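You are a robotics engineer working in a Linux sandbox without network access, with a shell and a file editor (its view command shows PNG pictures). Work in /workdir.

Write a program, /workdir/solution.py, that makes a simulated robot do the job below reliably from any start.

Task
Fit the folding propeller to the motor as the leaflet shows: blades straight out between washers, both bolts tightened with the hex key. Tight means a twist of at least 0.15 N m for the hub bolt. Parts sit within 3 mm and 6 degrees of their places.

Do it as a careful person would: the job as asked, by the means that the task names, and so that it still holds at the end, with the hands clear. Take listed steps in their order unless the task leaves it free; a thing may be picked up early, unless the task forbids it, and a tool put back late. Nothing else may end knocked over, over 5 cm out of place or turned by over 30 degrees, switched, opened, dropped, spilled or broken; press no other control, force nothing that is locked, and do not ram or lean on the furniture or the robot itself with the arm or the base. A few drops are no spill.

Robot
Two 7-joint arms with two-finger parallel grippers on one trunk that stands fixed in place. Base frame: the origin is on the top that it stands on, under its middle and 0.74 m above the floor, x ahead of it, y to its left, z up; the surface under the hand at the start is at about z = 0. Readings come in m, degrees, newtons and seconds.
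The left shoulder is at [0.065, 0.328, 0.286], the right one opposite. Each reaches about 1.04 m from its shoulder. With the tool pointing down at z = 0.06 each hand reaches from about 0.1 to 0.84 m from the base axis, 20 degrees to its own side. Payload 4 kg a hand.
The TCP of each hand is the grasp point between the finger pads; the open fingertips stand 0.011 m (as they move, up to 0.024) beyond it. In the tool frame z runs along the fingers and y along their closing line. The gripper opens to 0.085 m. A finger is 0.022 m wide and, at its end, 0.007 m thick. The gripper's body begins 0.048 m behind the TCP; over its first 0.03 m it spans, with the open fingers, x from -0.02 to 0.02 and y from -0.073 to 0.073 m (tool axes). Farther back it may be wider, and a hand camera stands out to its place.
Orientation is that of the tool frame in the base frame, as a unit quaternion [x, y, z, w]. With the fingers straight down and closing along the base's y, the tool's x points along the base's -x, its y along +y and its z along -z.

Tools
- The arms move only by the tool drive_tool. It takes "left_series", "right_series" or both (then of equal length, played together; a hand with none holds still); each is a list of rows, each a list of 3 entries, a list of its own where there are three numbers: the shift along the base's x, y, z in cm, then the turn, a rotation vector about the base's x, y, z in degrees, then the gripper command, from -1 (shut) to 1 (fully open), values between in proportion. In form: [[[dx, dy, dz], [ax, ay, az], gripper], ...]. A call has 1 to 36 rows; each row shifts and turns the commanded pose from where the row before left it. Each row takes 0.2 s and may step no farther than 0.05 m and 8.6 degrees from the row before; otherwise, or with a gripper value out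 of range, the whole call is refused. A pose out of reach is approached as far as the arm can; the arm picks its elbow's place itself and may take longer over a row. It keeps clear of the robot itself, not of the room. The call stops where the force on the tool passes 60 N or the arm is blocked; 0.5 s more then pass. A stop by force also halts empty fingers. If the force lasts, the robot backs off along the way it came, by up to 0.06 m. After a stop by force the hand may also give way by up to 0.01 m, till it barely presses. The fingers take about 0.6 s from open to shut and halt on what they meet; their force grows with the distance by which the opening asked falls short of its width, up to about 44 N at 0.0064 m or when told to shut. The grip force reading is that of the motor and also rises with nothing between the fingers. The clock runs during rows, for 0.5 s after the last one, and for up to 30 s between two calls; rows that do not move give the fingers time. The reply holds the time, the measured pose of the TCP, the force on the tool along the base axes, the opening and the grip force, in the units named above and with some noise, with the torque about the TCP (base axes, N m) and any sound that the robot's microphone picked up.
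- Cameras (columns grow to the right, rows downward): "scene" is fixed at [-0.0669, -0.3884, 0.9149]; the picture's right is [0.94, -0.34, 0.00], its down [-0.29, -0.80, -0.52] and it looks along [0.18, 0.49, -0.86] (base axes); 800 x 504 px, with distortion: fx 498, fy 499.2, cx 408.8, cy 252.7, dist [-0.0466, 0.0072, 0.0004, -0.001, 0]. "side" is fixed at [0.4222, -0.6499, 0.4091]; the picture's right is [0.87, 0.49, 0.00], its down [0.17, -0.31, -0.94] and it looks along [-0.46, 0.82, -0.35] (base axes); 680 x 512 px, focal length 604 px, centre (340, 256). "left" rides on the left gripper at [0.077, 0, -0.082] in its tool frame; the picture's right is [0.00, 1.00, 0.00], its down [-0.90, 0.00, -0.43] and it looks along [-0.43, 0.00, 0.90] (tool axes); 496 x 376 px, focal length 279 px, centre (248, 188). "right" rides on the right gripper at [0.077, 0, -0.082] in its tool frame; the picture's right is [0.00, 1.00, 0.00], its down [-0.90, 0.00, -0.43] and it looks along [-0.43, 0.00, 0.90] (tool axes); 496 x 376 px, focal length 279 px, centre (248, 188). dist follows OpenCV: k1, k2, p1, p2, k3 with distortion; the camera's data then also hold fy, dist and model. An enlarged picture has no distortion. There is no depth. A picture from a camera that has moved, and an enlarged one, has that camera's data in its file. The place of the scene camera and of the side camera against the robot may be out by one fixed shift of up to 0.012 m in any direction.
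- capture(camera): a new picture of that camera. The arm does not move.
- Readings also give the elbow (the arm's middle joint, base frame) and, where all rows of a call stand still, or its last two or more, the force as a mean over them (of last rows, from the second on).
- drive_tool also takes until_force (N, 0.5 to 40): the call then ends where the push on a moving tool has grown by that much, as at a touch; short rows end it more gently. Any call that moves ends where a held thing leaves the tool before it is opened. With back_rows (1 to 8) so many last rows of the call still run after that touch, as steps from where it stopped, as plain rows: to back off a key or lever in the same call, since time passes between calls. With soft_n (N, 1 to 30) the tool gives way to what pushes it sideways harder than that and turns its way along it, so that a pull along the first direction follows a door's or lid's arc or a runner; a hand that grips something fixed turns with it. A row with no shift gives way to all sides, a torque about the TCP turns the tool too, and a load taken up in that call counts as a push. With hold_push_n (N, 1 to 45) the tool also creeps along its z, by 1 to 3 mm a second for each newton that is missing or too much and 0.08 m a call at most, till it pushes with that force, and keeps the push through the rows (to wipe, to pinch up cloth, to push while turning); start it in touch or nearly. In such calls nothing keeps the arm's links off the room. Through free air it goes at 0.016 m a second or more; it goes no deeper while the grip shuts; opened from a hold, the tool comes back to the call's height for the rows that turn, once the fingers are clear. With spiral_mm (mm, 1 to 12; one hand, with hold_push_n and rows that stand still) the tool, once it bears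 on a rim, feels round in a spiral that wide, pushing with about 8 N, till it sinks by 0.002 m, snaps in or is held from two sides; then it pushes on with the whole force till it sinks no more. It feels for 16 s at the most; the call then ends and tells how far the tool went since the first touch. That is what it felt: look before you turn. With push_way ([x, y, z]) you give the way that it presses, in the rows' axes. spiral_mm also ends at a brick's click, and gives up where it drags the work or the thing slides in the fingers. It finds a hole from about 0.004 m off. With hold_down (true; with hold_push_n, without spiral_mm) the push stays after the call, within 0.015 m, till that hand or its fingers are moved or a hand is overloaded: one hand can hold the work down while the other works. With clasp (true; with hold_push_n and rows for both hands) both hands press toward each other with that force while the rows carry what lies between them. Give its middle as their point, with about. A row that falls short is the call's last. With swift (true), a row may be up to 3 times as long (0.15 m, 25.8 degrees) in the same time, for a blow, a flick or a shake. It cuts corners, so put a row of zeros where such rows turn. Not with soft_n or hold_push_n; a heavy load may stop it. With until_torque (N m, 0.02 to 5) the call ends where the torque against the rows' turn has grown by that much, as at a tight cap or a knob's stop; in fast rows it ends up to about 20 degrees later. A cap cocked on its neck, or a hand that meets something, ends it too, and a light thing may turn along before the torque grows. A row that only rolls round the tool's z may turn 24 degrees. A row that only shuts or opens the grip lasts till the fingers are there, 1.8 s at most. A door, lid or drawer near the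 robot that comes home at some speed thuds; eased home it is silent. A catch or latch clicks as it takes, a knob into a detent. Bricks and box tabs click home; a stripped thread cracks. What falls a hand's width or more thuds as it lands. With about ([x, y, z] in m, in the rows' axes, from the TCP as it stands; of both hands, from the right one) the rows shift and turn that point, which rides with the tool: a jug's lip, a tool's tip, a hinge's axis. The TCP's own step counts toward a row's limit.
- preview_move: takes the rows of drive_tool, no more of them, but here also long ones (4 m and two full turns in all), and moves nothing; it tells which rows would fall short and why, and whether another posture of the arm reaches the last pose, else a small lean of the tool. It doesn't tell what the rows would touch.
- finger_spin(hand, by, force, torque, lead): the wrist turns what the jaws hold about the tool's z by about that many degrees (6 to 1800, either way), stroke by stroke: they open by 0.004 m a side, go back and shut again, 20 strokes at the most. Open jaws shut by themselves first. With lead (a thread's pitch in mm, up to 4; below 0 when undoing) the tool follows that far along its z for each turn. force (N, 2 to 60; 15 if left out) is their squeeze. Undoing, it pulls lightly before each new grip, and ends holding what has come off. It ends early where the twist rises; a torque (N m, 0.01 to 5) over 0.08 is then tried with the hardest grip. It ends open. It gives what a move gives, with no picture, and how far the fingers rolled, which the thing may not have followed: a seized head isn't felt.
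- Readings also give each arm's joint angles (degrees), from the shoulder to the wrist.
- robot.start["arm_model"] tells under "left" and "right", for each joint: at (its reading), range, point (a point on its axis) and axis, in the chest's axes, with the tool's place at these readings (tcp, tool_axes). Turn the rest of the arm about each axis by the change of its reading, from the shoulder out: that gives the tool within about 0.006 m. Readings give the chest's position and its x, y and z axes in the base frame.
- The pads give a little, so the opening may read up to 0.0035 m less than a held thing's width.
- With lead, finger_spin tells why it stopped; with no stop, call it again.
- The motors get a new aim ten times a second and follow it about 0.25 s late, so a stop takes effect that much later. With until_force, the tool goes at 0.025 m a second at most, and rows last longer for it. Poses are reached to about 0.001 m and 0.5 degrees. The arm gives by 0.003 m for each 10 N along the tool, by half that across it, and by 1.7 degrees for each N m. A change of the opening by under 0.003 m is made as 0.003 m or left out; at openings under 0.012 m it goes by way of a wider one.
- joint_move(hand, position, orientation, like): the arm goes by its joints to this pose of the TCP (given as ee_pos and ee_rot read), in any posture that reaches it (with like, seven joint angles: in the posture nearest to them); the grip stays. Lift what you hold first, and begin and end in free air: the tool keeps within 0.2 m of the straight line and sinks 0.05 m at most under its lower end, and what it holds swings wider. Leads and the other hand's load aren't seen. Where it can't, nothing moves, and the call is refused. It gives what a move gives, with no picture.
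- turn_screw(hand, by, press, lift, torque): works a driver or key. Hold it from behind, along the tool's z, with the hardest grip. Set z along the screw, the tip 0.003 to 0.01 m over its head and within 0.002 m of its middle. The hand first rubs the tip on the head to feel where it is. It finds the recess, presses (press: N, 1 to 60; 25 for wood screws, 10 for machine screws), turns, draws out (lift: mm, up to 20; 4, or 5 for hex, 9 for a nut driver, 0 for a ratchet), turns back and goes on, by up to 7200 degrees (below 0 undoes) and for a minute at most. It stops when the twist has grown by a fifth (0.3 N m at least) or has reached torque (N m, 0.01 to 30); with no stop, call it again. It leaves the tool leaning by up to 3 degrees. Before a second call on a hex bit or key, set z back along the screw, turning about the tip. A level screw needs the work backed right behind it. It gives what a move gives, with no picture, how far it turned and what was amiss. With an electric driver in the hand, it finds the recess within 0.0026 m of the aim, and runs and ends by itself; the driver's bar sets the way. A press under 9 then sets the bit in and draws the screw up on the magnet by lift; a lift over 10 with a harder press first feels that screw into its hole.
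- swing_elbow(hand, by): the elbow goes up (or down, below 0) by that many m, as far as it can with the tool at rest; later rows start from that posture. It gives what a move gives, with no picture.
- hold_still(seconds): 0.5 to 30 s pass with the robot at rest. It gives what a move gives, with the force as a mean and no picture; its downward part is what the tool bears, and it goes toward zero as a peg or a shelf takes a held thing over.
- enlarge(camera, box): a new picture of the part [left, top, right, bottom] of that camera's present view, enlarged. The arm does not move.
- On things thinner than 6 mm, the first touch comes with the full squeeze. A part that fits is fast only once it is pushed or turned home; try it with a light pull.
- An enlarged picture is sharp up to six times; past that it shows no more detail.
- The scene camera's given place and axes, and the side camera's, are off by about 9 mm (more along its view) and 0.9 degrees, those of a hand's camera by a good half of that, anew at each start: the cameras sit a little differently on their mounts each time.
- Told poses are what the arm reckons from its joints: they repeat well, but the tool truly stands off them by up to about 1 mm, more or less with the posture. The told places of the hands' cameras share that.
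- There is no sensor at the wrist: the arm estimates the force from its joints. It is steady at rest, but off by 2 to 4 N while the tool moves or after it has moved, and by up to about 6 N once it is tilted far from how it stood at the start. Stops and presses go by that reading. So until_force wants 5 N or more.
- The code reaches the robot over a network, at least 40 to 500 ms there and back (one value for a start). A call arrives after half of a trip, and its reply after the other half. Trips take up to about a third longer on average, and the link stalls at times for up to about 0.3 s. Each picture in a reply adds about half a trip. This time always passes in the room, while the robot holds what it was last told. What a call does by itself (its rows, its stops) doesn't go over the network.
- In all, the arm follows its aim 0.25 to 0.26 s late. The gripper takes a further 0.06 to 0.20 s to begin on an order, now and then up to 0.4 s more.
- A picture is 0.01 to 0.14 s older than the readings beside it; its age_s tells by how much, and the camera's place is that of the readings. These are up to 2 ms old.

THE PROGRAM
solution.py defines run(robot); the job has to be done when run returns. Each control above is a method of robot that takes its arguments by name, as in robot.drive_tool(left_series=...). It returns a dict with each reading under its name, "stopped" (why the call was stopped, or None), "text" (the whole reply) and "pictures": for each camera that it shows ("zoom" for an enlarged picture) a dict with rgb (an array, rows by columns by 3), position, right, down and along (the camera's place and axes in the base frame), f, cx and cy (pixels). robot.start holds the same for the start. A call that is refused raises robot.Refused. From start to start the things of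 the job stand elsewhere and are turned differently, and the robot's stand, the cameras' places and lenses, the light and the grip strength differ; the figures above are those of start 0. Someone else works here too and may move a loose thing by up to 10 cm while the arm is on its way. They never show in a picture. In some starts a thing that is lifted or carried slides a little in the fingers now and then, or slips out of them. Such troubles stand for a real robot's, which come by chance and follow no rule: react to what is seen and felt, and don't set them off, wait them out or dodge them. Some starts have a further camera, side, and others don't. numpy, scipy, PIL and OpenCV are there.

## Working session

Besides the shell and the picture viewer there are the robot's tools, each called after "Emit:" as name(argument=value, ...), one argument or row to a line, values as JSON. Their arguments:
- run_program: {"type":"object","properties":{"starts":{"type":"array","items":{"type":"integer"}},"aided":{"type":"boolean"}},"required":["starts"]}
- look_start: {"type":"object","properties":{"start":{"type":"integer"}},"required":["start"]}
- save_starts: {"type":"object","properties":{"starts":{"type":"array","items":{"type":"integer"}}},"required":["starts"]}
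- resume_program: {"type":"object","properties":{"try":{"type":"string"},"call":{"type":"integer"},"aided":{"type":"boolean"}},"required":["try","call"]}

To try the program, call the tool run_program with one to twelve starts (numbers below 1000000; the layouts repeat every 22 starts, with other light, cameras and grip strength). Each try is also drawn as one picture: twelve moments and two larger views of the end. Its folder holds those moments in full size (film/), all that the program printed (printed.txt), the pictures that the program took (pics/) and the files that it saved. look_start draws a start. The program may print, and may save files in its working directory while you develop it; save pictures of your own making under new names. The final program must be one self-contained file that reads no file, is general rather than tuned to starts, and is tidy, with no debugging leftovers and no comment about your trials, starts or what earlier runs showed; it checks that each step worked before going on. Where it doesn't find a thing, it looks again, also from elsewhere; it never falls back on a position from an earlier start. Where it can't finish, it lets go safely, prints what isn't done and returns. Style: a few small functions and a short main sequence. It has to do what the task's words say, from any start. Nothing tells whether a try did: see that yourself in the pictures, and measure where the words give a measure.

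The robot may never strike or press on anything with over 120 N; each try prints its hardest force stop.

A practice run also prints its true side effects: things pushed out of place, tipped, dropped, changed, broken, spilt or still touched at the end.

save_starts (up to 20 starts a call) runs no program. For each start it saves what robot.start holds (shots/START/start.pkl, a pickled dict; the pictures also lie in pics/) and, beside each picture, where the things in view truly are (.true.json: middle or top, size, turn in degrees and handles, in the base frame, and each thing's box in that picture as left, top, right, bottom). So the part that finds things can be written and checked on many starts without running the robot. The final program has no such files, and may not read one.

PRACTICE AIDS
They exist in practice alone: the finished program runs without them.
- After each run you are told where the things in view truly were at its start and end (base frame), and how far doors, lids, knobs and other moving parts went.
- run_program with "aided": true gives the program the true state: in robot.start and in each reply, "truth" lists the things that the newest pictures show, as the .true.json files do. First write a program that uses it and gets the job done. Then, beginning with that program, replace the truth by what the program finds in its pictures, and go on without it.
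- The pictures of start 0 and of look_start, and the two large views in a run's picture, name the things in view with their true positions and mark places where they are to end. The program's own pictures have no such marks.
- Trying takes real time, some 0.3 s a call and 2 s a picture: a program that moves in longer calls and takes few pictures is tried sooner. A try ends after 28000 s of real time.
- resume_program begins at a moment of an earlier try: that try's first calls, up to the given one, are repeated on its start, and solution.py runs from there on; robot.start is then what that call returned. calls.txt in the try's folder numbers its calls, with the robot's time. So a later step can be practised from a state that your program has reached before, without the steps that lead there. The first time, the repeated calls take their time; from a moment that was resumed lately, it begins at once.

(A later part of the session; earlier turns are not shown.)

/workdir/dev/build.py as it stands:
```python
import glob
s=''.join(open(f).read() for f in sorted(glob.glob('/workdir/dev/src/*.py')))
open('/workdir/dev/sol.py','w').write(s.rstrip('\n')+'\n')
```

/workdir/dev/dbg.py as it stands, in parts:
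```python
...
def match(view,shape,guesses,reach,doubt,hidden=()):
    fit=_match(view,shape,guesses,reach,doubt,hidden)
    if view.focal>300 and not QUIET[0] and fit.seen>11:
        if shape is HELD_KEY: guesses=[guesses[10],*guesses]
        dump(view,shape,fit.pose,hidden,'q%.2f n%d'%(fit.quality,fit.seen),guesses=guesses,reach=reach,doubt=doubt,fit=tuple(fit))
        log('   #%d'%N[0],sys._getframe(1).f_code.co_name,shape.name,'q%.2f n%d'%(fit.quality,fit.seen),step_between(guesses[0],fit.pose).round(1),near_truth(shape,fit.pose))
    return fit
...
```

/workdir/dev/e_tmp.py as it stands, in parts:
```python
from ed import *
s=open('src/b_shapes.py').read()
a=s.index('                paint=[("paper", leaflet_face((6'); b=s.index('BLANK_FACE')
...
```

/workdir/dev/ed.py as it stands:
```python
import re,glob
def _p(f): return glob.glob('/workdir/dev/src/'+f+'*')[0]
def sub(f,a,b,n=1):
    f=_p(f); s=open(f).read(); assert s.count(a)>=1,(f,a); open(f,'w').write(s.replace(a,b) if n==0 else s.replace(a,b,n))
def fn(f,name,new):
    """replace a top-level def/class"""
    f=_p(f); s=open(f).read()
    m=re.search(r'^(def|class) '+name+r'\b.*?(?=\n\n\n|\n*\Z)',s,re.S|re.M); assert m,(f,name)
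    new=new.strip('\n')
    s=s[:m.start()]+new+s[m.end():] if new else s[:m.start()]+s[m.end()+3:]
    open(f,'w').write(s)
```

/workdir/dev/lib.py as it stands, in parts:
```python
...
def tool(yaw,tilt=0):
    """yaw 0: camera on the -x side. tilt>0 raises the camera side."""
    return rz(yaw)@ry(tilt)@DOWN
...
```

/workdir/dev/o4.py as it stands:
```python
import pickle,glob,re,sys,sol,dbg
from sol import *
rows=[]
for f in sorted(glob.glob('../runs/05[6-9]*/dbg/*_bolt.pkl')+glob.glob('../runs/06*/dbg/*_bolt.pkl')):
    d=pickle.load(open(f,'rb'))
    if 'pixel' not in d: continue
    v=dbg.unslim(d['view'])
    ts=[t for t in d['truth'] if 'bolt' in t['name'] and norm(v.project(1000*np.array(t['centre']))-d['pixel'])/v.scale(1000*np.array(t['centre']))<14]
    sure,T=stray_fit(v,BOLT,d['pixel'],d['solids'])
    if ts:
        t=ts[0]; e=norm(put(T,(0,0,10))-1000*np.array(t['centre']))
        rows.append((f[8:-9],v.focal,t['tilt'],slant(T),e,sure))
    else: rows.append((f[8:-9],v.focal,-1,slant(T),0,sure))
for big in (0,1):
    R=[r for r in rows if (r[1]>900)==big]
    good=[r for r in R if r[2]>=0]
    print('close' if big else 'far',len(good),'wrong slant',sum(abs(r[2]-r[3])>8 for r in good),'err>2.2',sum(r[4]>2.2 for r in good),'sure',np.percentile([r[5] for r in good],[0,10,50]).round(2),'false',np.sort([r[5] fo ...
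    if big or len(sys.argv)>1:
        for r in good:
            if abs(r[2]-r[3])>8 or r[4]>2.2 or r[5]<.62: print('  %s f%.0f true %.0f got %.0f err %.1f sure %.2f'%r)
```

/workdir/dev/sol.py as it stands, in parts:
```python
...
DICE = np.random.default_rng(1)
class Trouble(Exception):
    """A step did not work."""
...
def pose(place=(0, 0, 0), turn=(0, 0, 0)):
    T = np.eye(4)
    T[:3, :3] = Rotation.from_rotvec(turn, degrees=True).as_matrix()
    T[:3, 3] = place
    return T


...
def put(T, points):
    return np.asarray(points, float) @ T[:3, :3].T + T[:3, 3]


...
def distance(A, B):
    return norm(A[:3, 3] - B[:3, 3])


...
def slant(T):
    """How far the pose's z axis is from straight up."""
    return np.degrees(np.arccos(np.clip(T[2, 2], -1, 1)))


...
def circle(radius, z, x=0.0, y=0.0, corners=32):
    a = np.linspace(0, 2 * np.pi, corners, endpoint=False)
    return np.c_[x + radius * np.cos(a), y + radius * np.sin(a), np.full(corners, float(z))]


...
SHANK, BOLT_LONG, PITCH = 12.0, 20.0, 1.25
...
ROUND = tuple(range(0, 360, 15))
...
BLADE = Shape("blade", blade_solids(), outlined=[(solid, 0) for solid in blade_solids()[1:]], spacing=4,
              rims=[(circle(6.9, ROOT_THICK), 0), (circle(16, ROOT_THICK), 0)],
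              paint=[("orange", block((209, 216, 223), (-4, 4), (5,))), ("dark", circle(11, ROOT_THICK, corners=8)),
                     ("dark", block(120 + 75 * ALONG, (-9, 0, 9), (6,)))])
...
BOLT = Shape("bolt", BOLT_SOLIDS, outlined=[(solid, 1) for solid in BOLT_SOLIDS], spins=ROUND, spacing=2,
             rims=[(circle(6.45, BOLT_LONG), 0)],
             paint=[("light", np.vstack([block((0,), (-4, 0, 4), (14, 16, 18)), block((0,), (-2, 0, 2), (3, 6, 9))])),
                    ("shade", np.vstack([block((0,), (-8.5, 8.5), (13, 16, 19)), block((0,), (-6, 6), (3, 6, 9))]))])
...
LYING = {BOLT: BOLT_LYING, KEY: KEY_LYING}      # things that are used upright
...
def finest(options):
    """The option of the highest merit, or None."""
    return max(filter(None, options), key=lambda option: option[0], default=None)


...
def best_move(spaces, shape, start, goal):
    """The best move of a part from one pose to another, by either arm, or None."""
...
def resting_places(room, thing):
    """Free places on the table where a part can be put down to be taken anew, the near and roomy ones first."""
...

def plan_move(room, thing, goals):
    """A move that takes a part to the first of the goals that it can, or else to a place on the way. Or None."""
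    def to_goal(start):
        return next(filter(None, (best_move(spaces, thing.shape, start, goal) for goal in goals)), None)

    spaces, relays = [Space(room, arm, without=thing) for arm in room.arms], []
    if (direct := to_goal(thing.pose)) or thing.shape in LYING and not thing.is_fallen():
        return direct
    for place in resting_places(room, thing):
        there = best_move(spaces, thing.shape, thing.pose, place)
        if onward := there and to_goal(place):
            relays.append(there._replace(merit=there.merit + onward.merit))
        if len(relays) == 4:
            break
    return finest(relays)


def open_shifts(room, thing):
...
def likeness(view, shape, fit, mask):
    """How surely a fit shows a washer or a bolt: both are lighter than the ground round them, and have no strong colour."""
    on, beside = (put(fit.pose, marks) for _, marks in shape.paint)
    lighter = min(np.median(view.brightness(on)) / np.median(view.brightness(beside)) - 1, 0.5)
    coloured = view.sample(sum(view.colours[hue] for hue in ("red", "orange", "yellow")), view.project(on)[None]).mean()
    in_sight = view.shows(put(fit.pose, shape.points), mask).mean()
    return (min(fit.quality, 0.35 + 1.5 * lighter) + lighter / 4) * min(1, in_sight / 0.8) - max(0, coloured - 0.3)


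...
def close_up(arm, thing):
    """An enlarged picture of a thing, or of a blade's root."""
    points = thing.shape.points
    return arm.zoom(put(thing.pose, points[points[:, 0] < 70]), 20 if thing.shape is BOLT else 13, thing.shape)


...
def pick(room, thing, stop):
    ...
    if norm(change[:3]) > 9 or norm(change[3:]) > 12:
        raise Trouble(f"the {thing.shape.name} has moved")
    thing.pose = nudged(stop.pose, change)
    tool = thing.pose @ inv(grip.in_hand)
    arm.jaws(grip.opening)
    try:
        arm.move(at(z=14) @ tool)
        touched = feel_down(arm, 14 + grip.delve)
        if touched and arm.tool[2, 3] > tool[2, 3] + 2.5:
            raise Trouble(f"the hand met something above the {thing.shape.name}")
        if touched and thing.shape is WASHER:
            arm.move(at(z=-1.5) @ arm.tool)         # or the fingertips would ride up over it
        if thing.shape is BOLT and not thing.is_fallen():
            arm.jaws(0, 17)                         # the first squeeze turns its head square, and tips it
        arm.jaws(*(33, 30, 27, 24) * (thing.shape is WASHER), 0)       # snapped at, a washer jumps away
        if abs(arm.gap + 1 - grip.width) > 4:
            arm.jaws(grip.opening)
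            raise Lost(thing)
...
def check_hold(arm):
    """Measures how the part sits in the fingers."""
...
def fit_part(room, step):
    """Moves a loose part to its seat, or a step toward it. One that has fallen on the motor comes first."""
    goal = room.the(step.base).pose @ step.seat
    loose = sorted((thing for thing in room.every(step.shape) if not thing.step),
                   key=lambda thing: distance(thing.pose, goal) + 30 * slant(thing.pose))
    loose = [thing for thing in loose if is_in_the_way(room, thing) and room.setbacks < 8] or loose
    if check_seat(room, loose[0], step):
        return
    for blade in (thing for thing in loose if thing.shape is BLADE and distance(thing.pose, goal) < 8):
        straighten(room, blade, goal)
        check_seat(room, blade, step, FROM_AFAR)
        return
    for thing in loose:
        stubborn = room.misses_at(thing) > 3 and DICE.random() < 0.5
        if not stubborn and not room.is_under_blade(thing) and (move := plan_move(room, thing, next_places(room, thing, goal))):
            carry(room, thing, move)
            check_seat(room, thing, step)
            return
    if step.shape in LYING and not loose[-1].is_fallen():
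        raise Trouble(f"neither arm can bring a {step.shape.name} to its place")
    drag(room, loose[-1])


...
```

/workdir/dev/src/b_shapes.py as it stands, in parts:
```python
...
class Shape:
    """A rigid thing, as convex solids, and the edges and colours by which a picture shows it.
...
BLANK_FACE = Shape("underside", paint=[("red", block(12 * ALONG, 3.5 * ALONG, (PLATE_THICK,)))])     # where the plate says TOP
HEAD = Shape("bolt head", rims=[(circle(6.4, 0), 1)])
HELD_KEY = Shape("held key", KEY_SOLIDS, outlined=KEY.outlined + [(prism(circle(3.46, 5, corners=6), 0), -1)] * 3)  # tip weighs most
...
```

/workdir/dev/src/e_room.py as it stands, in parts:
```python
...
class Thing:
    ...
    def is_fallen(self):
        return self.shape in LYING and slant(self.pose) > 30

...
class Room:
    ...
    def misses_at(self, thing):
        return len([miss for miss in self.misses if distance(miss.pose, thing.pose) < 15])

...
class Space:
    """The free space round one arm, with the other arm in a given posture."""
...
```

View /tmp/a.png

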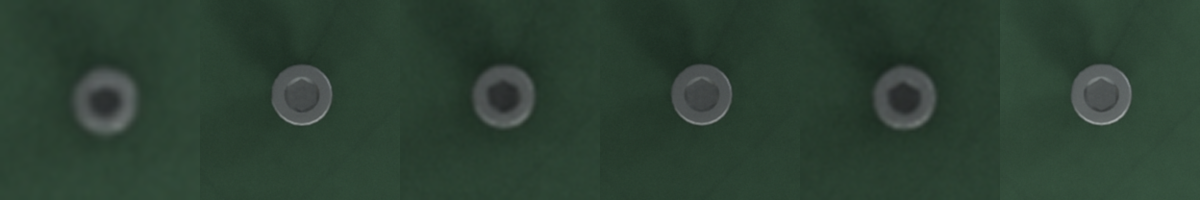

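```bash
cd /workdir/dev; cat > e1.py <<'E'
from ed import *
sub('b_shapes','''HEAD = Shape("bolt head"''','''BOLT_ON_END = Shape("bolt on end", paint=[("light", circle(5.2, SHANK)), ("shade", circle(9.5, SHANK))])
HEAD = Shape("bolt head"''')
sub('g_finding','''    on, beside = (put(fit.pose, marks) for _, marks in shape.paint)
''','''    on_end = shape is BOLT and slant(fit.pose) > 150 and fit.pose[2, 3] < BOLT_LONG + 1
    on, beside = (put(fit.pose, marks) for _, marks in (BOLT_ON_END if on_end else shape).paint)
''')
sub('h_handling','''        if touched and arm.tool[2, 3] > tool[2, 3] + 2.5:
            raise Trouble(f"the hand met something above the {thing.shape.name}")''','''        if arm.tool[2, 3] > tool[2, 3] + 2.5:
            raise Trouble(f"the hand does not get down to the {thing.shape.name}")''')
sub('h_handling','''thing.shape is BLADE and distance(thing.pose, goal) < 8):''','''thing.shape is BLADE and (abs(thing.pose - goal)[:3, 3] < (5, 5, 12)).all()):''')
fn('f_planning','plan_move','''def plan_move(room, thing, goals):
    """A move that takes a part to the first of the goals that it can, or else to a place on the way. Or None."""
    def to_goal(start):
        return next(filter(None, (best_move(spaces, thing.shape, start, goal) for goal in goals)), None)

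    spaces, relays = [Space(room, arm, without=thing) for arm in room.arms], []
    direct, upright = to_goal(thing.pose), thing.shape in LYING and not thing.is_fallen()
    if upright or direct and (room.misses_at(thing) < 2 or DICE.random() < 0.3):
        return direct
    for place in resting_places(room, thing):
        there = best_move(spaces, thing.shape, thing.pose, place)
        if onward := there and to_goal(place):
            relays.append(there._replace(merit=there.merit + onward.merit))
        if len(relays) == 4:
            break
    return finest(relays) or direct
''')
E
python3 e1.py && python3 build.py && sed -i "s#glob.glob('../runs/05\[6-9\]\*/dbg/\*_bolt.pkl')+glob.glob('../runs/06\*/dbg/\*_bolt.pkl')#glob.glob('../runs/06[6-9]*/dbg/*_bolt.pkl')+glob.glob('../runs/07*/dbg/*_bolt.pkl')#" o4.py && cat >> o4.py <<'E'
print([(r[0],round(r[3]),round(r[5],2)) for r in sorted(rows,key=lambda r:-r[5]) if r[2]<0 and r[1]>900][:14])
E
time python3 o4.py; cat src/e_room.py
```

```text
far 92 wrong slant 43 err>2.2 49 sure [0.54 0.63 0.75] false [0.74 0.72 0.71 0.7  0.7  0.69 0.69 0.69]
close 166 wrong slant 48 err>2.2 54 sure [0.36 0.43 0.78] false [0.83 0.58 0.57 0.57 0.57 0.57 0.57 0.57]
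  066_start13/dbg/065 f1037 true 89 got 90 err 2.5 sure 0.94
  066_start17/dbg/072 f1080 true 80 got 91 err 12.2 sure 0.57
  066_start17/dbg/076 f1080 true 80 got 92 err 13.7 sure 0.53
  066_start17/dbg/090 f1080 true 80 got 93 err 13.4 sure 0.50
  066_start17/dbg/119 f1114 true 89 got 74 err 1.1 sure 0.77
  066_start17/dbg/171 f1368 true 89 got 75 err 0.4 sure 0.57
  066_start17/dbg/178 f1071 true 80 got 71 err 21.8 sure 0.53
  066_start17/dbg/188 f1080 true 89 got 90 err 2.6 sure 0.93
  069_start25/dbg/015 f1355 true 90 got 90 err 2.2 sure 0.91
  069_start25/dbg/123 f1355 true 37 got 127 err 3.4 sure 0.67
  069_start25/dbg/127 f1069 true 37 got 74 err 7.3 sure 0.65
  069_start25/dbg/131 f1058 true 37 got 74 err 7.9 sure 0.67
  069_start25/dbg/138 f1316 true 75 got 75 err 2.6 sure 0.50
  069_start25/dbg/141 f1316 true 75 got 75 err 2.6 sure 0.52
  069_start25/dbg/145 f1310 true 75 got 75 err 2.8 sure 0.53
  069_start25/dbg/149 f1326 true 75 got 75 err 2.6 sure 0.50
  069_start25/dbg/154 f1310 true 75 got 75 err 2.7 sure 0.51
  069_start25/dbg/158 f1310 true 75 got 75 err 2.7 sure 0.49
  069_start25/dbg/161 f1316 true 75 got 75 err 3.1 sure 0.48
  069_start25/dbg/165 f1310 true 75 got 75 err 2.7 sure 0.49
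  069_start25/dbg/170 f1316 true 75 got 90 err 4.3 sure 0.48
  069_start25/dbg/176 f1416 true 75 got 74 err 3.5 sure 0.60
  069_start25/dbg/184 f1410 true 75 got 74 err 3.5 sure 0.53
  069_start25/dbg/190 f1410 true 75 got 75 err 6.4 sure 0.55
  069_start25/dbg/197 f1410 true 75 got 74 err 3.5 sure 0.59
  069_start25/dbg/202 f1410 true 75 got 75 err 2.5 sure 0.54
  069_start25/dbg/207 f1410 true 75 got 75 err 2.5 sure 0.50
  069_start25/dbg/212 f1410 true 75 got 46 err 2.6 sure 0.58
  069_start25/dbg/216 f1410 true 75 got 75 err 2.5 sure 0.53
  069_start25/dbg/222 f1416 true 75 got 75 err 2.6 sure 0.54
  069_start25/dbg/226 f1410 true 75 got 75 err 2.7 sure 0.52
  069_start25/dbg/232 f1058 true 75 got 69 err 2.0 sure 0.61
  069_start25/dbg/245 f1396 true 180 got 74 err 10.0 sure 0.63
  069_start25/dbg/249 f1080 true 180 got 74 err 11.5 sure 0.73
  069_start35/dbg/171 f1378 true 89 got 75 err 0.9 sure 0.64
  069_start35/dbg/179 f966 true 89 got 90 err 0.8 sure 0.50
  071_start57/dbg/069 f1124 true 89 got 74 err 1.1 sure 0.81
  071_start57/dbg/081 f970 true 89 got 90 err 1.0 sure 0.59
  074_start45/dbg/088 f1190 true 74 got 90 err 1.5 sure 0.58
  074_start45/dbg/099 f1055 true 74 got 75 err 1.0 sure 0.38
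  074_start45/dbg/116 f1378 true 101 got 90 err 1.9 sure 0.77
  074_start45/dbg/129 f1382 true 0 got 180 err 1.4 sure 0.93
  074_start45/dbg/133 f1378 true 0 got 180 err 1.3 sure 0.94
  074_start45/dbg/136 f1378 true 0 got 180 err 1.3 sure 0.92
  074_start45/dbg/141 f1378 true 0 got 180 err 1.3 sure 0.93
  074_start45/dbg/145 f1378 true 0 got 180 err 1.3 sure 0.94
  074_start45/dbg/148 f1378 true 0 got 180 err 1.3 sure 0.94
  074_start45/dbg/153 f1378 true 0 got 180 err 1.3 sure 0.94
  074_start45/dbg/158 f1470 true 0 got 74 err 13.0 sure 0.42
  074_start45/dbg/163 f1475 true 0 got 90 err 8.6 sure 0.42
  074_start45/dbg/166 f1475 true 0 got 90 err 3.9 sure 0.37
  074_start45/dbg/168 f1475 true 0 got 74 err 12.6 sure 0.44
  074_start45/dbg/172 f1486 true 0 got 74 err 12.2 sure 0.41
  074_start45/dbg/174 f1475 true 0 got 74 err 12.5 sure 0.41
  074_start45/dbg/176 f1475 true 0 got 74 err 12.6 sure 0.42
  074_start45/dbg/181 f1475 true 0 got 74 err 12.5 sure 0.40
  074_start45/dbg/185 f1475 true 0 got 75 err 12.1 sure 0.44
  074_start45/dbg/189 f1455 true 0 got 74 err 9.6 sure 0.40
  074_start45/dbg/195 f1470 true 0 got 75 err 9.3 sure 0.42
  074_start45/dbg/204 f1470 true 0 got 74 err 9.4 sure 0.41
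  074_start45/dbg/207 f1470 true 0 got 74 err 9.3 sure 0.42
  074_start45/dbg/216 f1470 true 0 got 74 err 11.9 sure 0.43
  074_start45/dbg/224 f1470 true 0 got 74 err 12.1 sure 0.45
  074_start45/dbg/226 f1470 true 0 got 90 err 4.8 sure 0.36
  074_start45/dbg/230 f1470 true 0 got 74 err 7.5 sure 0.37
  074_start45/dbg/237 f1455 true 0 got 74 err 12.1 sure 0.44
  074_start45/dbg/239 f1470 true 0 got 75 err 4.3 sure 0.39
  074_start45/dbg/243 f1626 true 0 got 74 err 7.9 sure 0.44
  074_start45/dbg/316 f1455 true 0 got 74 err 13.9 sure 0.51
  074_start45/dbg/321 f1455 true 0 got 74 err 13.9 sure 0.51
  074_start45/dbg/323 f1470 true 0 got 75 err 4.3 sure 0.38
  074_start45/dbg/812 f1637 true 0 got 180 err 1.9 sure 0.80
[('069_start35/dbg/165', 180, np.float64(0.83)), ('074_start45/dbg/561', 90, np.float64(0.58)), ('074_start45/dbg/486', 90, np.float64(0.57)), ('074_start45/dbg/576', 90, np.float64(0.57)), ('074_start45/dbg/657', 90, np.float64(0.57)), ('074_start45/dbg/472', 90, np.float64(0.57)), ('074_start45/dbg/471', 75, np.float64(0.57)), ('074_start45/dbg/482', 90, np.float64(0.57)), ('074_start45/dbg/414', 75, np.float64(0.57)), ('074_start45/dbg/672', 90, np.float64(0.57)), ('074_start45/dbg/656', 75, np.float64(0.56)), ('074_start45/dbg/568', 90, np.float64(0.56)), ('074_start45/dbg/647', 90, np.float64(0.56)), ('074_start45/dbg/577', 90, np.float64(0.56))]
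# ---------------------------------------------------------------- room

FAR = 25.0                  # clearances beyond this are all alike
SELF_MARGIN = 13.0          # what the robot keeps between its own parts
ZONE = (-220.0, 560.0)      # the arms stay between these x
HEADROOM = 135.0            # upper arms and forearms stay above all that lies on the table


class Thing:
    """A shape at a pose."""

    def __init__(self, shape, T):
        self.shape, self.pose = shape, T
        self.step = None        # the step that has brought it to its seat
        self.face_up = True     # None while it is not known
        self.firm = False       # a bolt that has borne the whole twist
        self.tight = False      # one that is also down on the plate

    def solids(self):
        return self.shape.placed(self.pose)

    def middle(self):
        return put(self.pose, self.shape.points.mean(0))

    def is_fallen(self):
        return self.shape in LYING and slant(self.pose) > 30

    def balls(self, margin):
        points = put(self.pose, self.shape.points)
        return np.c_[points, np.full(len(points), margin + 10 * (self.shape is LEAFLET))]


class Room:
    """The arms, and all that is known to stand round them."""

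    def __init__(self, robot):
        self.arms = [Arm(robot, "left"), Arm(robot, "right")]
        self.things = []
        self.table = None           # the corners of the top
        self.unknown = 285.0        # things not yet found may stand this high
        self.key_seat = None        # how the key stood in the tray at first
        self.misses = []            # the stops at which a hand has failed to take a part
        self.finds = []             # the places at which a search has ended
        self.setbacks = 0           # failures since the last step that worked

    def every(self, shape):
        return [thing for thing in self.things if thing.shape is shape]

    def the(self, shape):
        return self.every(shape)[0]

    def other(self, arm):
        return self.arms[arm is self.arms[0]]

    def lacks(self, shape):
        return len(self.every(shape)) < COUNT[shape]

    def add(self, shape, poses):
        """Takes in new things at these poses, till none of that shape is lacking."""
        poses = iter(poses)
        while self.lacks(shape) and (T := next(poses, None)) is not None:
            thing = Thing(shape, T)
            if all(norm(thing.middle() - known.middle()) > 12 for known in self.every(shape)):
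                self.things.append(thing)

    def lies_open(self, thing):
        """Whether no other part is over a thing's middle."""
        offsets = np.vstack([other.balls(0)[:, :3] for other in self.things if other not in (thing, self.the(RIG))]) - thing.middle()
        return not ((norm(offsets[:, :2], axis=1) < 10) & (offsets[:, 2] > 0)).any()

    def is_under_blade(self, thing):
        """Whether a thing would meet a blade if it were lifted."""
        points, blades = thing.balls(0), np.vstack([blade.balls(0) for blade in self.every(BLADE)])
        return cdist(points[:, :2], blades[blades[:, 2] > points[:, 2].max() + 5, :2]).min(initial=FAR) < 6

    def misses_at(self, thing):
        return len([miss for miss in self.misses if distance(miss.pose, thing.pose) < 15])

    def solids(self, but=None):
        return [solid for thing in self.things if thing is not but for solid in thing.solids()]

    def room_round(self, thing, poses):
        """For each pose of a thing, how far it is, seen from above, from all others and from the table's edge."""
        def cells(points):
            return (points[..., :2] / 2 + 600).clip(0, 1199).astype(int)

        table = heights([np.c_[self.table[:, 0], np.ones(len(self.table))]], cells, (1200, 1200))
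        bare = table * (heights(self.solids(but=thing) + self.robot_solids(), cells, (1200, 1200)) == 0)
        spread = 2 * cv2.distanceTransform(bare.astype(np.uint8), cv2.DIST_L2, 3)
        return np.array([spread.T[tuple(cells(put(T, thing.shape.points[::9])).T)].min() for T in poses])

    def from_edge(self, point):
        """How far a point is inside the edge of the table."""
        return cv2.pointPolygonTest(self.table, (float(point[0]), float(point[1])), True)

    def on_table(self, point, margin=-10.0):
        return self.from_edge(point) > margin

    def robot_solids(self):
        """The parts of the robot that stand on the table."""
        columns = [rod(52, 0, 330, *arm.chain.shoulder[:2]) for arm in self.arms]
        return columns + [rod(52, 0, 45), block((-120, 67), (-32, 32), (85, 112)), rod(40, 0, 90)]


def box_clearance(T, boxes, balls, floor):
    """How far boxes in the frame T are from the balls and from a level floor. A gap to the floor is sure, and counts more."""
    lowest = (put(T, boxes[:, :3])[:, 2] - boxes[:, 3:6] @ abs(T[2, :3]) - boxes[:, 6]).min()
    balls = balls[balls[:, 2] + balls[:, 3] > lowest - FAR]
    local, sizes = (balls[:, :3] - T[:3, 3]) @ T[:3, :3], boxes[:, 3:6] + boxes[:, 6:]
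    room = balls[:, 3:] + FAR
    near = ((local > (boxes[:, :3] - sizes).min(0) - room) & (local < (boxes[:, :3] + sizes).max(0) + room)).all(1)
    return min(max(lowest - floor, 5 * (lowest - floor)), (box_distance(local[near], boxes) - balls[near, 3]).min(initial=FAR))


class Space:
    """The free space round one arm, with the other arm in a given posture."""

    def __init__(self, room, arm, margin=0.0, other=PARKED, without=None):
        self.room, self.arm, self.floor = room, arm, room.unknown if margin else 0.0
        self.known = {}     # stops that have been worked out
        robot = np.vstack([MAST, room.other(arm).chain.balls(other)]) + (0, 0, 0, SELF_MARGIN)
        things = [thing.balls(margin) for thing in room.things if thing is not without]
        self.column = arm.chain.column() + (0, 0, 0, SELF_MARGIN)
        self.balls = np.vstack([robot, self.column, *things])
        self.tall = np.vstack([robot, *(thing.balls(12) for thing in room.every(LEAFLET))])

    def for_hand(self, T, boxes):
        x = put(T, boxes[:, :3])[:, 0]
        return min(box_clearance(T, boxes, self.balls, self.floor), x.min() - 40 - ZONE[0], ZONE[1] - 40 - x.max())

    def for_links(self, postures, boxes):
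        """For each posture, the clearance of the upper arm and the forearm."""
        tools, pivots, _ = self.arm.chain.forward(postures)
        links = self.arm.chain.links(pivots)
        middles, radii = links[..., :3], links[..., 3]

        def to_balls(balls):
            return (cdist(middles.reshape(-1, 3), balls[:, :3]) - balls[:, 3]).min(1).reshape(radii.shape)

        upper = (middles[:, :8] - tools[:, None, :3, 3]) @ tools[:, :3, :3]
        to_hand = box_distance(upper.reshape(-1, 3), boxes).reshape(-1, 8) - SELF_MARGIN
        x, z = middles[..., 0], middles[..., 2]
        around = np.minimum.reduce([to_balls(self.tall), x - ZONE[0], ZONE[1] - x, z - HEADROOM])
        return np.hstack([around - radii, to_hand - radii[:, :8], (to_balls(self.column) - radii)[:, 8:]]).min(1)

    def clearances(self, postures):
        """Yields, for each posture, the least clearance of the arm, its hand and what it holds."""
        arm, boxes = self.arm, hand_boxes(self.arm.gap)
        tools, pivots, _ = arm.chain.forward(postures)
        for T, links, *gaps in zip(tools, arm.chain.links(pivots), self.for_links(postures, boxes), arm.chain.slack(postures)):
            if arm.part:
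                balls = np.vstack([self.balls, links + (0, 0, 0, SELF_MARGIN)])
                gaps += [box_clearance(T @ arm.in_hand, arm.part.shape.boxes, balls, self.floor),
                         (self.room.from_edge(T[:, 3]) - 90) / 3]
            yield min(self.for_hand(T, boxes), *gaps)


real	8m53.578s
user	8m51.845s
sys	0m1.430s
```

```bash
cd /workdir/dev; cat src/i_key.py; cat kk.sh; ./kk.sh 074_start36 | cut -c1-200 | head -70
```

```text
# ---------------------------------------------------------------- key work

HEAD_HIGH = BOLT_LONG - SHANK
SOCKET = 4.8        # depth of the hexagon in a bolt's head
PLAY = 8.0          # how far the key turns from the middle of the hexagon before it drives
TWIST = 0.45        # N m; three times what is asked, since the arm reads a twist only roughly

Sweep = namedtuple("Sweep", "merit angle pose posture")     # pose: the key's at the start of a stroke


def widest_sweep(space, bolt, stop):
    """The widest clockwise stroke that the hand can make with the key on a bolt's head, or None."""
    keys = [at(*bolt.pose[:3, 3]) @ at(z=BOLT_LONG - SOCKET - 4, yaw=-yaw) for yaw in ROUND]
    tools = [T @ inv(stop.grasp.in_hand) for T in keys]
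    free = [bool(postures_for(space, [T], stop.grasp.width)) for T in tools]
    for angle in (180, 120, 60):
        sweeps = []
        for first in range(len(ROUND)):
            run = np.arange(first, first + angle // 15 + 2) % len(ROUND)
            poses = [at(z=RISE / 2) @ tools[first]] + [tools[i] for i in (*run[::2], run[-1])]
            for merit, posture in postures_for(space, poses, stop.grasp.width) if all(free[i] for i in run) else ():
                if merit > -7 - space.room.setbacks:
                    sweeps.append(Sweep(merit - effort(posture, stop.posture) - 900 / angle, angle, keys[first], posture))
        if sweeps:
            return finest(sweeps)
    return None


def plan_key(room, bolts):
    """A stop at which to take the key, and the sweep for each of the bolts (None where there is none)."""
    key, plans = room.the(KEY), []
    for arm, grip in product(room.arms, grasps(KEY, key.pose, key.pose)):
        space = Space(room, arm, without=key)
        if stop := finest(stops_at(space, KEY, key.pose, grip)):
            sweeps = [widest_sweep(space, bolt, stop) for bolt in bolts]
            if any(sweeps):
                plans.append((stop.merit + sum(sweep.merit if sweep else -100 for sweep in sweeps), stop, sweeps))
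    if not plans:
        raise Trouble("neither arm can work the key")
    return finest(plans)[1:]


def turn_key(arm, axis, *marks, **options):
    """Takes the key through marks of yaw and height about an upright axis. Tells whether it was stopped."""
    now = inv(axis) @ arm.aim @ arm.in_hand
    z, yaw, tools = now[2, 3], marks[0][0] + (heading(now[:, 0]) - marks[0][0] + 160) % 360 - 160, [arm.aim]
    for next_yaw, next_z in marks:
        count = int(max(abs(next_yaw - yaw) / 8, abs(next_z - z) / 4)) + 1
        tools += [axis @ at(0, 0, *mark) @ inv(arm.in_hand) for mark in np.linspace((z, yaw), (next_z, next_yaw), count + 1)[1:]]
        yaw, z = next_yaw, next_z
    return bool(arm.drive([step_between(a, b) for a, b in zip(tools, tools[1:])], **options))


def touch(arm, place, start, depth):
    """Lowers the key's tip at a place, from the height start, till it touches. Gives the height that it comes to."""
    arm.bring(place @ at(z=start))
    feel_down(arm, depth)
    return arm.held[2, 3]


def bears_twist(arm, axis, idle):
    """Turns on by small steps, and tells whether the bolt comes to hold against the whole twist."""
    yaw, z = heading((inv(axis) @ arm.held)[:, 0]), arm.held[2, 3]
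    for turned in range(3, 25, 3):
        turn_key(arm, axis, (yaw - turned, z))
        twist = abs(arm.moment[2] - idle)
        if twist > TWIST:
            break
    turn_key(arm, axis, (yaw + PLAY / 2, z))
    return twist > TWIST


def find_head(room, arm, bolt, sweep):
    """Finds a bolt by eye and by touch. Gives its axis, and the heights of the plate and of its head."""
    plate = room.the(PLATE)
    seat, floor = seat_on(plate, sweep.pose), plate.pose[2, 3] + PLATE_THICK
    travel(room, arm, sweep.posture)
    line_up(room, arm, plate, at(z=14) @ seat)
    axis, above = plate.pose @ seat, floor + 20
    inward, axis[2, 3] = (plate.pose - axis)[:2, 3] / POST, 0
    short = floor - touch(arm, at(*20 * inward) @ axis, above, 28)
    sight = (arm.held - arm.tool @ arm.mount)[:3, 3]        # the tip was seen along this line, and is now felt on it
    arm.in_hand = inv(arm.tool) @ at(*sight * short / sight[2]) @ arm.held
    arm.rise_to(arm.tool[2, 3] + 20)
    top = touch(arm, at(*4.5 * inward) @ axis, above, 15)
    arm.rise_to(arm.tool[2, 3] + above - top)
    arm.bring(axis @ at(7, 0, above))
    guess = axis @ at(z=max(top, floor + HEAD_HIGH))
    head = match(arm.zoom(guess[:3, 3], 18), HEAD, [guess], 7, (2, 2, 0.05, 0.01, 0.01, 0.01), arm.part.solids())
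    if head.quality < 0.6:
        raise Lost(bolt)
    return at(*(head.pose - axis)[:2, 3]) @ axis, floor, top


def tighten(arm, bolt, angle, axis, floor, top):
    """Drives one bolt home stroke by stroke, and notes whether it has come to be firm and tight.

    The bolt's axis is known better than the key's tip, so each time the tip finds the socket its place in the hand is set right.
    """
    lowest, misses, in_hand = floor + HEAD_HIGH - SOCKET, 0, arm.in_hand
    for _ in range(80):
        arm.in_hand = in_hand @ at(*PECKS[misses])
        z, idle = touch(arm, axis, top + 2, SOCKET + 5), arm.moment[2]
        if not max(lowest, top - SOCKET) - 2 < z < top + 1.5 or misses == 16:
            return      # the key is beside the head, or has slid in the fingers
        if top - z > 0.6:
            inside, off_axis = top - z > 3, (inv(axis) @ arm.held)[:2, 3]
            if turn_key(arm, axis, (-angle - PLAY, z + 0.3 if inside else z - 2.2), until_torque=TWIST):
                bolt.firm = bears_twist(arm, axis, idle)
                bolt.tight = bolt.firm and arm.held[2, 3] < lowest + 1.5
                return
            if not inside:
                feel_down(arm, 4)
                z = arm.held[2, 3]
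            turn_key(arm, axis, (-angle, z + 0.3), (-angle, top + 3), (0, top + 3))
            if top - z > 3:
                top, in_hand, misses = z + SOCKET - angle / 360 * PITCH, arm.in_hand @ at(*-off_axis / 2), -1
        else:
            arm.bring(axis @ at(z=top + 3))
        misses += 1


def key_round(room, step):
    """Takes the key and tightens those of the loose bolts that it can. It goes back then, or once it has slid in the fingers."""
    key, loose = room.the(KEY), [bolt for bolt in room.every(BOLT) if not bolt.tight]
    stop, sweeps = plan_key(room, loose)
    arm, home = stop.arm, pick(room, key, stop)
    try:
        for bolt, sweep in zip(loose, sweeps):
            for _ in range(3 if sweep else 0):
                if bolt.tight or abs((inv(stop.grasp.in_hand) @ arm.in_hand)[2, 3]) > 3:
                    break
                try:
                    axis, floor, top = find_head(room, arm, bolt, sweep)
                    bolt.tight = bolt.firm and abs(top - floor - HEAD_HIGH) < 0.8
                    if not bolt.tight and top > floor + HEAD_HIGH - 2:
                        tighten(arm, bolt, sweep.angle, axis, floor, top)
                finally:
                    arm.rise_to((at(z=RISE / 2) @ sweep.pose @ inv(stop.grasp.in_hand))[2, 3])
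    finally:
        if arm.part:
            set_down(room, home)
            check_seat(room, key, step)


#!/bin/bash
# very compact key stage
python3 - /workdir/runs/$1/trace.txt <<'P'
import sys,re
on=0;o=''
for l in open(sys.argv[1]):
    if 'tighten a bolt' in l: on=1
    if not on: continue
    n=l.split(']')[0]+']'
    if 'check_key' in l: o+='\n'+n+' '+re.sub(r'\s+',' ',l.split('held key')[1])[:110]
    elif ' tighten ' in l or 'find_head' in l or ' pick' in l or '!!' in l or 'STOPPED' in l: o+='\n'+re.sub(r'\s+',' ',l)[:120]
    elif ' tight ' in l: o+=' => '+l.split()[-1]
    elif '   feel' in l and ' z ' in l: last=l.split()[-1]
    elif '      off' in l: o+=' '+last
    elif 'turn True' in l: o+=' T(%s)'%re.search(r'M (\S+)',l)[1]
    elif 'bears' in l: o+=' bears:'+' '.join(l.split()[2:])
print(o)
P

[349] STEP 12 tighten a bolt 10 t 792 cpu 43 
[349] pick hex key r m-9.8 t-8 yaw-90 at [ 205. -100. 5.] w 18 30.0 
[363]  q0.97 n145 [ 4.2 0.1 -3.8 -0.2 -2.5 -0.2] TRUE-seen [1.2 0. 0.1] yaw 0.2 tilt 2.0  74.8 88.4
[371] #69 find_head bolt head q1.00 n58 [ 0.9 0.1 0. -0. 0. 0. ] 
[371] tighten 60 [155.4 277.4] floor 74.9 top 88.4  88.6 88.6 88.7 88.5 88.4 87.5 83.6 83.2 90.3 => False
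[408]  q0.95 n151 [-0.3 8.2 -7.1 5. 0.1 0.4] TRUE-seen [-1.2 0.9 0.2] yaw -0.3 tilt 5.0 
[414] STEP 13 tighten a bolt 10 t 920 cpu 49 
[414] pick hex key r m-9.9 t-8 yaw-91 at [ 207. -102. 5.] w 18 30.0 
[427]  q0.99 n148 [ 9.1 -0.4 -3.9 -0.3 -4.8 -0.2] TRUE-seen [ 0.8 0.1 -0.6] yaw 0.1 tilt 5.0  74.8 88.0
[435] #76 find_head bolt head q1.00 n61 [ 0.5 -0.2 0. -0. 0. -0. ] 
[435] tighten 60 [155. 277.1] floor 74.9 top 88.0  83.4 83.1 82.9 82.6 90.9 => False
[460]  q0.99 n150 [ 0.1 3.6 -3.1 1.9 -0.2 0.1] TRUE-seen [-0.5 0.4 -0.9] yaw 0.0 tilt 2.0 
[466] STEP 14 tighten a bolt 10 t 1030 cpu 56 
[466] pick hex key r m-10.3 t-8 yaw-91 at [ 207. -103. 5.] w 18 30.0 
[479]  q0.95 n148 [ 3.9 2.8 0.2 1.2 -2.2 -0.1] TRUE-seen [ 0.3 0.3 -1.2] yaw 0.1 tilt 2.0  74.8 87.2
[487] #83 find_head bolt head q1.00 n61 [ 0.8 0.1 0. -0. 0. 0. ] 
[487] tighten 60 [155.3 277.3] floor 74.9 top 87.2  86.0 82.1 82.0 81.7 81.4 90.1 => False
[516]  q0.94 n149 [ 3.6 0.6 -3.9 0.1 -2.2 -0.1] TRUE-seen [-0.1 0.4 -0.2] yaw 0.2 tilt 2.0  74.9 86.2
[524] #86 find_head bolt head q1.00 n61 [ 1.1 0.4 0. -0. 0. -0. ] 
[524] tighten 60 [156. 277.1] floor 74.9 top 86.2  86.3 86.4 86.2 86.1 81.2 81.1 80.9 80.7 80.5 80.4 80.1 79.9 79.6 79.5 79.5 79.3 79.2 79.1 78.6 78.4 78.1 82.7 82.8 82.8 83.2 78.1 77.9 77.8 T(0.18) b
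[637]  q0.92 n148 [-0.3 -2. -0.5 0. -0.2 0.5] TRUE-seen [-0.4 0.9 0.6] yaw 0.1 tilt 0.0 
[643] STEP 15 tighten a bolt 10 t 1404 cpu 65 
[643] pick hex key r m-9.7 t-8 yaw-92 at [ 208. -101. 5.] w 18 30.0 
[656]  q0.87 n141 [-1.4 -3.6 -0.9 -1.3 0.5 -0.3] TRUE-seen [-0.6 3.4 1.5] yaw 0.5 tilt 1.0 
[658]  q0.95 n140 [-1.5 0.8 0.1 0.4 0.4 -0.3] TRUE-seen [-0.8 0.8 0.8] yaw 0.5 tilt 1.0  73.9 89.4
[666] #94 find_head bolt head q0.98 n57 [ 0.2 0.5 0. -0. -0. -0. ] 
[666] tighten 180 [154.7 223.9] floor 74.9 top 89.4  87.8 83.7 83.2 91.2 => False
[687]  q0.79 n145 [ 0.4 2.2 -4.7 1.9 -0.2 0. ] TRUE-seen [0.7 0.8 0.3] yaw 0.9 tilt 2.0 
[689]  q0.92 n145 [ 1. 3. -4.5 2.2 -0.4 -0.5] TRUE-seen [-0.8 0.7 0.8] yaw 1.4 tilt 2.0  74.2 87.0
[697] #98 find_head bolt head q0.98 n61 [ 0.8 0. 0. -0. -0. 0. ] 
[697] tighten 180 [155.3 223.3] floor 74.8 top 87.0  82.2 81.8 81.0 80.5 79.9 87.5 => False
[726]  q0.99 n153 [-0. 4.2 -7.6 2.4 -0.1 0.8] TRUE-seen [-0.3 -0.2 -0.3] yaw -0.1 tilt 2.0 
[732] STEP 16 tighten a bolt 10 t 1632 cpu 75 
[732] pick hex key r m-10.7 t-8 yaw-92 at [ 205. -101. 5.] w 18 30.0 
[745]  q0.87 n141 [ 0.5 -3.6 -0.6 -1.1 -0.2 -0.2] TRUE-seen [-0.3 2. 0.6] yaw 0.4 tilt 0.0 
[747]  q0.94 n140 [ 0.5 -0.4 0.7 0. -0.2 -0.3] TRUE-seen [-1.4 0.3 0.5] yaw 0.5 tilt 0.0  74.9 83.7
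[755] #106 find_head bolt head q1.00 n60 [-0.3 -0.2 0. -0. -0. 0. ] 
[755] tighten 180 [154.9 223.2] floor 74.8 top 83.7  78.9 78.2 77.7 T(0.01) bears:True M 0.07 => True
[774]  q0.97 n139 [ 0.8 -0.2 -0.1 -0. -0. 0.5] TRUE-seen [-0.3 0.4 0.3] yaw 0.6 tilt 0.0 
```

```bash
cd /workdir/dev; cat > e1.py <<'E'
from ed import *
fn('h_handling','check_hold','''def check_hold(arm):
    """Measures how the part sits in the fingers. A long one may have swung between them."""
    shape, view = arm.part.shape, close_up(arm, arm.part)
    lean, (slip, turn) = 0.3 if shape is BOLT else 3, (0.1, 0.01) if shape.spins is ROUND else (1, 2)
    for swing in (0,) if shape.spins is ROUND else (0, -7, 7):
        fit = match(view, shape, [arm.tool @ pose(turn=(0, swing, 0)) @ arm.in_hand], 8, (3, 3, slip, lean, lean, turn))
        if fit.quality > (0.65 if swing else 0.5):
            arm.in_hand = inv(arm.tool) @ fit.pose
            return
''')
E
python3 e1.py && python3 build.py && grep -n "CAP" dbg.py | head -3 && sed -i 's/^CAP *= *1700/CAP=2300/' dbg.py && cd .. && cp dev/full.py solution.py && cat solution.py
```

```text
5:CAP=[1700]; N=[0]; R=[None]; QUIET=[0]; TRUTH={}
101:            if s.n>CAP[0]: raise SystemError('dev cap')
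import sys,os; os.environ['OMP_NUM_THREADS']='1'; sys.path.insert(0,'/workdir/dev')
import sol,dbg,time; dbg.hook()
def run(robot):
    r=dbg.Counting(robot); sol.run(r); print('calls',r.n,'time',r.t,'cpu %.0f'%time.process_time())
```

Emit:
run_program(
  starts=[93,66,68,62,63,52],
  aided=true,
)

```text
start 93: the program ran to its end; ended at 1817 s after 691 calls; force stops 0; side effects: none; picture: runs/075_start93/film.png
truly, at the start (base frame, m): propeller blade middle [0.174, 0.548, 0.007], turned -1.0 degrees; nylon washer middle [0.055, -0.075, 0.016], turned -90.0 degrees; nylon washer middle [0.102, -0.075, 0.016], turned -90.0 degrees; propeller blade middle [0.173, 0.7, 0.007], turned 158.0 degrees; nylon washer middle [0.055, -0.125, 0.016], turned -90.0 degrees; nylon washer middle [0.102, -0.125, 0.016], turned -90.0 degrees; clamp plate middle [0.025, 0.141, 0.004], turned 59.0 degrees; hub bolt middle [0.145, -0.075, 0.015], turned -90.0 degrees; hub bolt middle [0.149, -0.106, 0.011], turned 100.0 degrees; leaflet middle [0.315, 0.222, 0.133], turned -90.0 degrees; t-handle hex key middle [0.205, -0.1, 0.066], turned -90.0 degrees; tape measure middle [0.52, -0.27, 0.033], turned -107.0 degrees
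truly, at the end (base frame, m): propeller blade middle [0.155, 0.387, 0.061], turned 90.0 degrees; nylon washer middle [0.155, 0.223, 0.053], turned -105.0 degrees; nylon washer middle [0.155, 0.277, 0.053], turned -72.0 degrees; propeller blade middle [0.154, 0.114, 0.061], turned -90.0 degrees; nylon washer middle [0.155, 0.222, 0.065], turned 98.0 degrees; nylon washer middle [0.155, 0.277, 0.065], turned 114.0 degrees; clamp plate middle [0.155, 0.25, 0.07], turned -90.0 degrees; hub bolt middle [0.155, 0.223, 0.072], turned -3.0 degrees; hub bolt middle [0.155, 0.277, 0.072], turned -109.0 degrees
Trying again: the bolt has moved.
calls 691 time 1816.9 cpu 251

start 66: the program ran to its end; ended at 1561 s after 732 calls; force stops 0; side effects: none; picture: runs/075_start66/film.png
truly, at the start (base frame, m): propeller blade middle [0.197, 0.548, 0.007], turned 4.0 degrees; nylon washer middle [0.055, -0.075, 0.016], turned -90.0 degrees; nylon washer middle [0.102, -0.075, 0.016], turned -90.0 degrees; propeller blade middle [0.192, 0.681, 0.007], turned 6.0 degrees; nylon washer middle [0.055, -0.125, 0.016], turned -90.0 degrees; nylon washer middle [0.102, -0.125, 0.016], turned -90.0 degrees; clamp plate middle [0.099, -0.218, 0.004], turned -146.0 degrees; hub bolt middle [0.145, -0.075, 0.015], turned -90.0 degrees; hub bolt middle [0.171, -0.114, 0.012], turned -83.0 degrees; t-handle hex key middle [0.205, -0.1, 0.066], turned -90.0 degrees; leaflet middle [0.467, 0.18, 0.133], turned -84.0 degrees; tape measure middle [0.52, -0.27, 0.033], turned -107.0 degrees
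truly, at the end (base frame, m): propeller blade middle [0.154, 0.387, 0.061], turned 90.0 degrees; nylon washer middle [0.155, 0.223, 0.053], turned -105.0 degrees; nylon washer middle [0.155, 0.277, 0.053], turned -58.0 degrees; propeller blade middle [0.155, 0.114, 0.061], turned -90.0 degrees; nylon washer middle [0.155, 0.224, 0.065], turned 103.0 degrees; nylon washer middle [0.155, 0.277, 0.065], turned 118.0 degrees; clamp plate middle [0.155, 0.25, 0.07], turned 90.0 degrees; hub bolt middle [0.155, 0.223, 0.072], turned 17.0 degrees; hub bolt middle [0.155, 0.277, 0.072], turned -38.0 degrees
calls 732 time 1560.5 cpu 105

start 68: the program ran to its end; ended at 1618 s after 673 calls; force stops 0; side effects: none; picture: runs/075_start68/film.png
truly, at the start (base frame, m): propeller blade middle [0.226, 0.511, 0.007], turned -34.0 degrees; nylon washer middle [0.055, -0.075, 0.016], turned -90.0 degrees; nylon washer middle [0.122, -0.071, 0.012], turned -87.0 degrees; propeller blade middle [0.135, 0.707, 0.007], turned 24.0 degrees; nylon washer middle [0.055, -0.125, 0.016], turned -90.0 degrees; nylon washer middle [0.102, -0.125, 0.016], turned -90.0 degrees; clamp plate middle [0.032, 0.178, 0.004], turned 147.0 degrees; hub bolt middle [0.168, -0.077, 0.012], turned 68.0 degrees; hub bolt middle [0.145, -0.125, 0.015], turned -90.0 degrees; leaflet middle [0.39, 0.186, 0.133], turned -94.0 degrees; t-handle hex key middle [0.205, -0.1, 0.066], turned -90.0 degrees; washer carton middle [0.545, 0.755, 0.035], turned -86.0 degrees; tape measure middle [0.52, -0.27, 0.033], turned -107.0 degrees
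truly, at the end (base frame, m): propeller blade middle [0.154, 0.114, 0.061], turned -91.0 degrees; nylon washer middle [0.155, 0.223, 0.053], turned -76.0 degrees; nylon washer middle [0.155, 0.277, 0.065], turned 2.0 degrees; propeller blade middle [0.156, 0.387, 0.061], turned 89.0 degrees; nylon washer middle [0.155, 0.224, 0.065], turned 101.0 degrees; nylon washer middle [0.155, 0.277, 0.053], turned 118.0 degrees; clamp plate middle [0.155, 0.25, 0.07], turned 90.0 degrees; hub bolt middle [0.155, 0.277, 0.072], turned -150.0 degrees; hub bolt middle [0.155, 0.223, 0.072], turned -6.0 degrees
Trying again: the washer has moved.
calls 673 time 1617.8 cpu 141

start 62: the program ran to its end; ended at 1926 s after 782 calls; force stops 0; side effects: none; picture: runs/075_start62/film.png
truly, at the start (base frame, m): propeller blade middle [0.204, 0.003, 0.007], turned -146.0 degrees; nylon washer middle [0.245, 0.575, 0.016], turned 90.0 degrees; nylon washer middle [0.198, 0.575, 0.016], turned 90.0 degrees; propeller blade middle [0.073, -0.189, 0.007], turned 167.0 degrees; nylon washer middle [0.245, 0.625, 0.016], turned 90.0 degrees; nylon washer middle [0.198, 0.625, 0.016], turned 90.0 degrees; clamp plate middle [0.263, 0.457, 0.004], turned -57.0 degrees; hub bolt middle [0.155, 0.575, 0.015], turned 90.0 degrees; hub bolt middle [0.155, 0.625, 0.015], turned 90.0 degrees; t-handle hex key middle [0.095, 0.6, 0.066], turned 90.0 degrees; tape measure middle [-0.22, 0.77, 0.033], turned 73.0 degrees
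truly, at the end (base frame, m): propeller blade middle [0.142, 0.386, 0.061], turned 91.0 degrees; nylon washer middle [0.145, 0.223, 0.053], turned -58.0 degrees; nylon washer middle [0.145, 0.277, 0.053], turned 47.0 degrees; propeller blade middle [0.144, 0.113, 0.061], turned -90.0 degrees; nylon washer middle [0.145, 0.223, 0.065], turned 51.0 degrees; nylon washer middle [0.145, 0.277, 0.065], turned 107.0 degrees; clamp plate middle [0.145, 0.25, 0.07], turned -90.0 degrees; hub bolt middle [0.145, 0.223, 0.072], turned -74.0 degrees; hub bolt middle [0.145, 0.277, 0.072], turned 46.0 degrees
calls 782 time 1925.4 cpu 114

start 63: the program ran to its end; ended at 974 s after 415 calls; force stops 0; side effects: none; picture: runs/075_start63/film.png
truly, at the start (base frame, m): propeller blade middle [0.158, -0.124, 0.007], turned -4.0 degrees; nylon washer middle [0.295, 0.525, 0.016], turned 90.0 degrees; nylon washer middle [0.248, 0.525, 0.016], turned 90.0 degrees; propeller blade middle [0.128, -0.219, 0.007], turned -173.0 degrees; nylon washer middle [0.295, 0.575, 0.016], turned 90.0 degrees; nylon washer middle [0.248, 0.575, 0.016], turned 90.0 degrees; clamp plate middle [0.322, 0.248, 0.004], turned 113.0 degrees; hub bolt middle [0.205, 0.525, 0.015], turned 90.0 degrees; hub bolt middle [0.205, 0.575, 0.015], turned 90.0 degrees; t-handle hex key middle [0.145, 0.55, 0.066], turned 90.0 degrees; tape measure middle [-0.17, 0.72, 0.033], turned 73.0 degrees
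truly, at the end (base frame, m): propeller blade middle [0.195, 0.063, 0.061], turned -90.0 degrees; nylon washer middle [0.195, 0.227, 0.053], turned 31.0 degrees; nylon washer middle [0.195, 0.173, 0.053], turned -15.0 degrees; propeller blade middle [0.195, 0.337, 0.061], turned 90.0 degrees; nylon washer middle [0.195, 0.227, 0.065], turned 62.0 degrees; nylon washer middle [0.194, 0.173, 0.065], turned 12.0 degrees; clamp plate middle [0.195, 0.2, 0.07], turned 90.0 degrees; hub bolt middle [0.195, 0.173, 0.072], turned -64.0 degrees; hub bolt middle [0.195, 0.227, 0.072], turned -40.0 degrees; t-handle hex key middle [0.146, 0.55, 0.066], turned 90.0 degrees
calls 415 time 973.9 cpu 40

start 52: the program ran to its end; ended at 1630 s after 742 calls; force stops 0; side effects: none; picture: runs/075_start52/film.png
truly, at the start (base frame, m): propeller blade middle [0.176, -0.569, 0.007], turned 177.0 degrees; nylon washer middle [0.295, 0.075, 0.016], turned 90.0 degrees; nylon washer middle [0.249, 0.076, 0.016], turned 90.0 degrees; propeller blade middle [0.226, -0.736, 0.007], turned -50.0 degrees; nylon washer middle [0.295, 0.125, 0.016], turned 90.0 degrees; nylon washer middle [0.248, 0.125, 0.016], turned 90.0 degrees; clamp plate middle [0.314, -0.44, 0.004], turned -15.0 degrees; hub bolt middle [0.205, 0.075, 0.015], turned 90.0 degrees; hub bolt middle [0.184, 0.121, 0.012], turned 23.0 degrees; t-handle hex key middle [0.145, 0.1, 0.066], turned 90.0 degrees
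truly, at the end (base frame, m): propeller blade middle [0.194, -0.387, 0.061], turned -91.0 degrees; nylon washer middle [0.195, -0.224, 0.053], turned 179.0 degrees; nylon washer middle [0.196, -0.277, 0.053], turned -60.0 degrees; propeller blade middle [0.194, -0.114, 0.061], turned 90.0 degrees; nylon washer middle [0.195, -0.224, 0.065], turned -165.0 degrees; nylon washer middle [0.195, -0.278, 0.065], turned -122.0 degrees; clamp plate middle [0.195, -0.25, 0.07], turned 90.0 degrees; hub bolt middle [0.195, -0.223, 0.072], turned 119.0 degrees; hub bolt middle [0.195, -0.277, 0.072], turned 12.0 degrees
Trying again: the bolt has moved.
Trying again: the bolt has moved.
Trying again: the bolt has moved.
calls 742 time 1629.9 cpu 117
```

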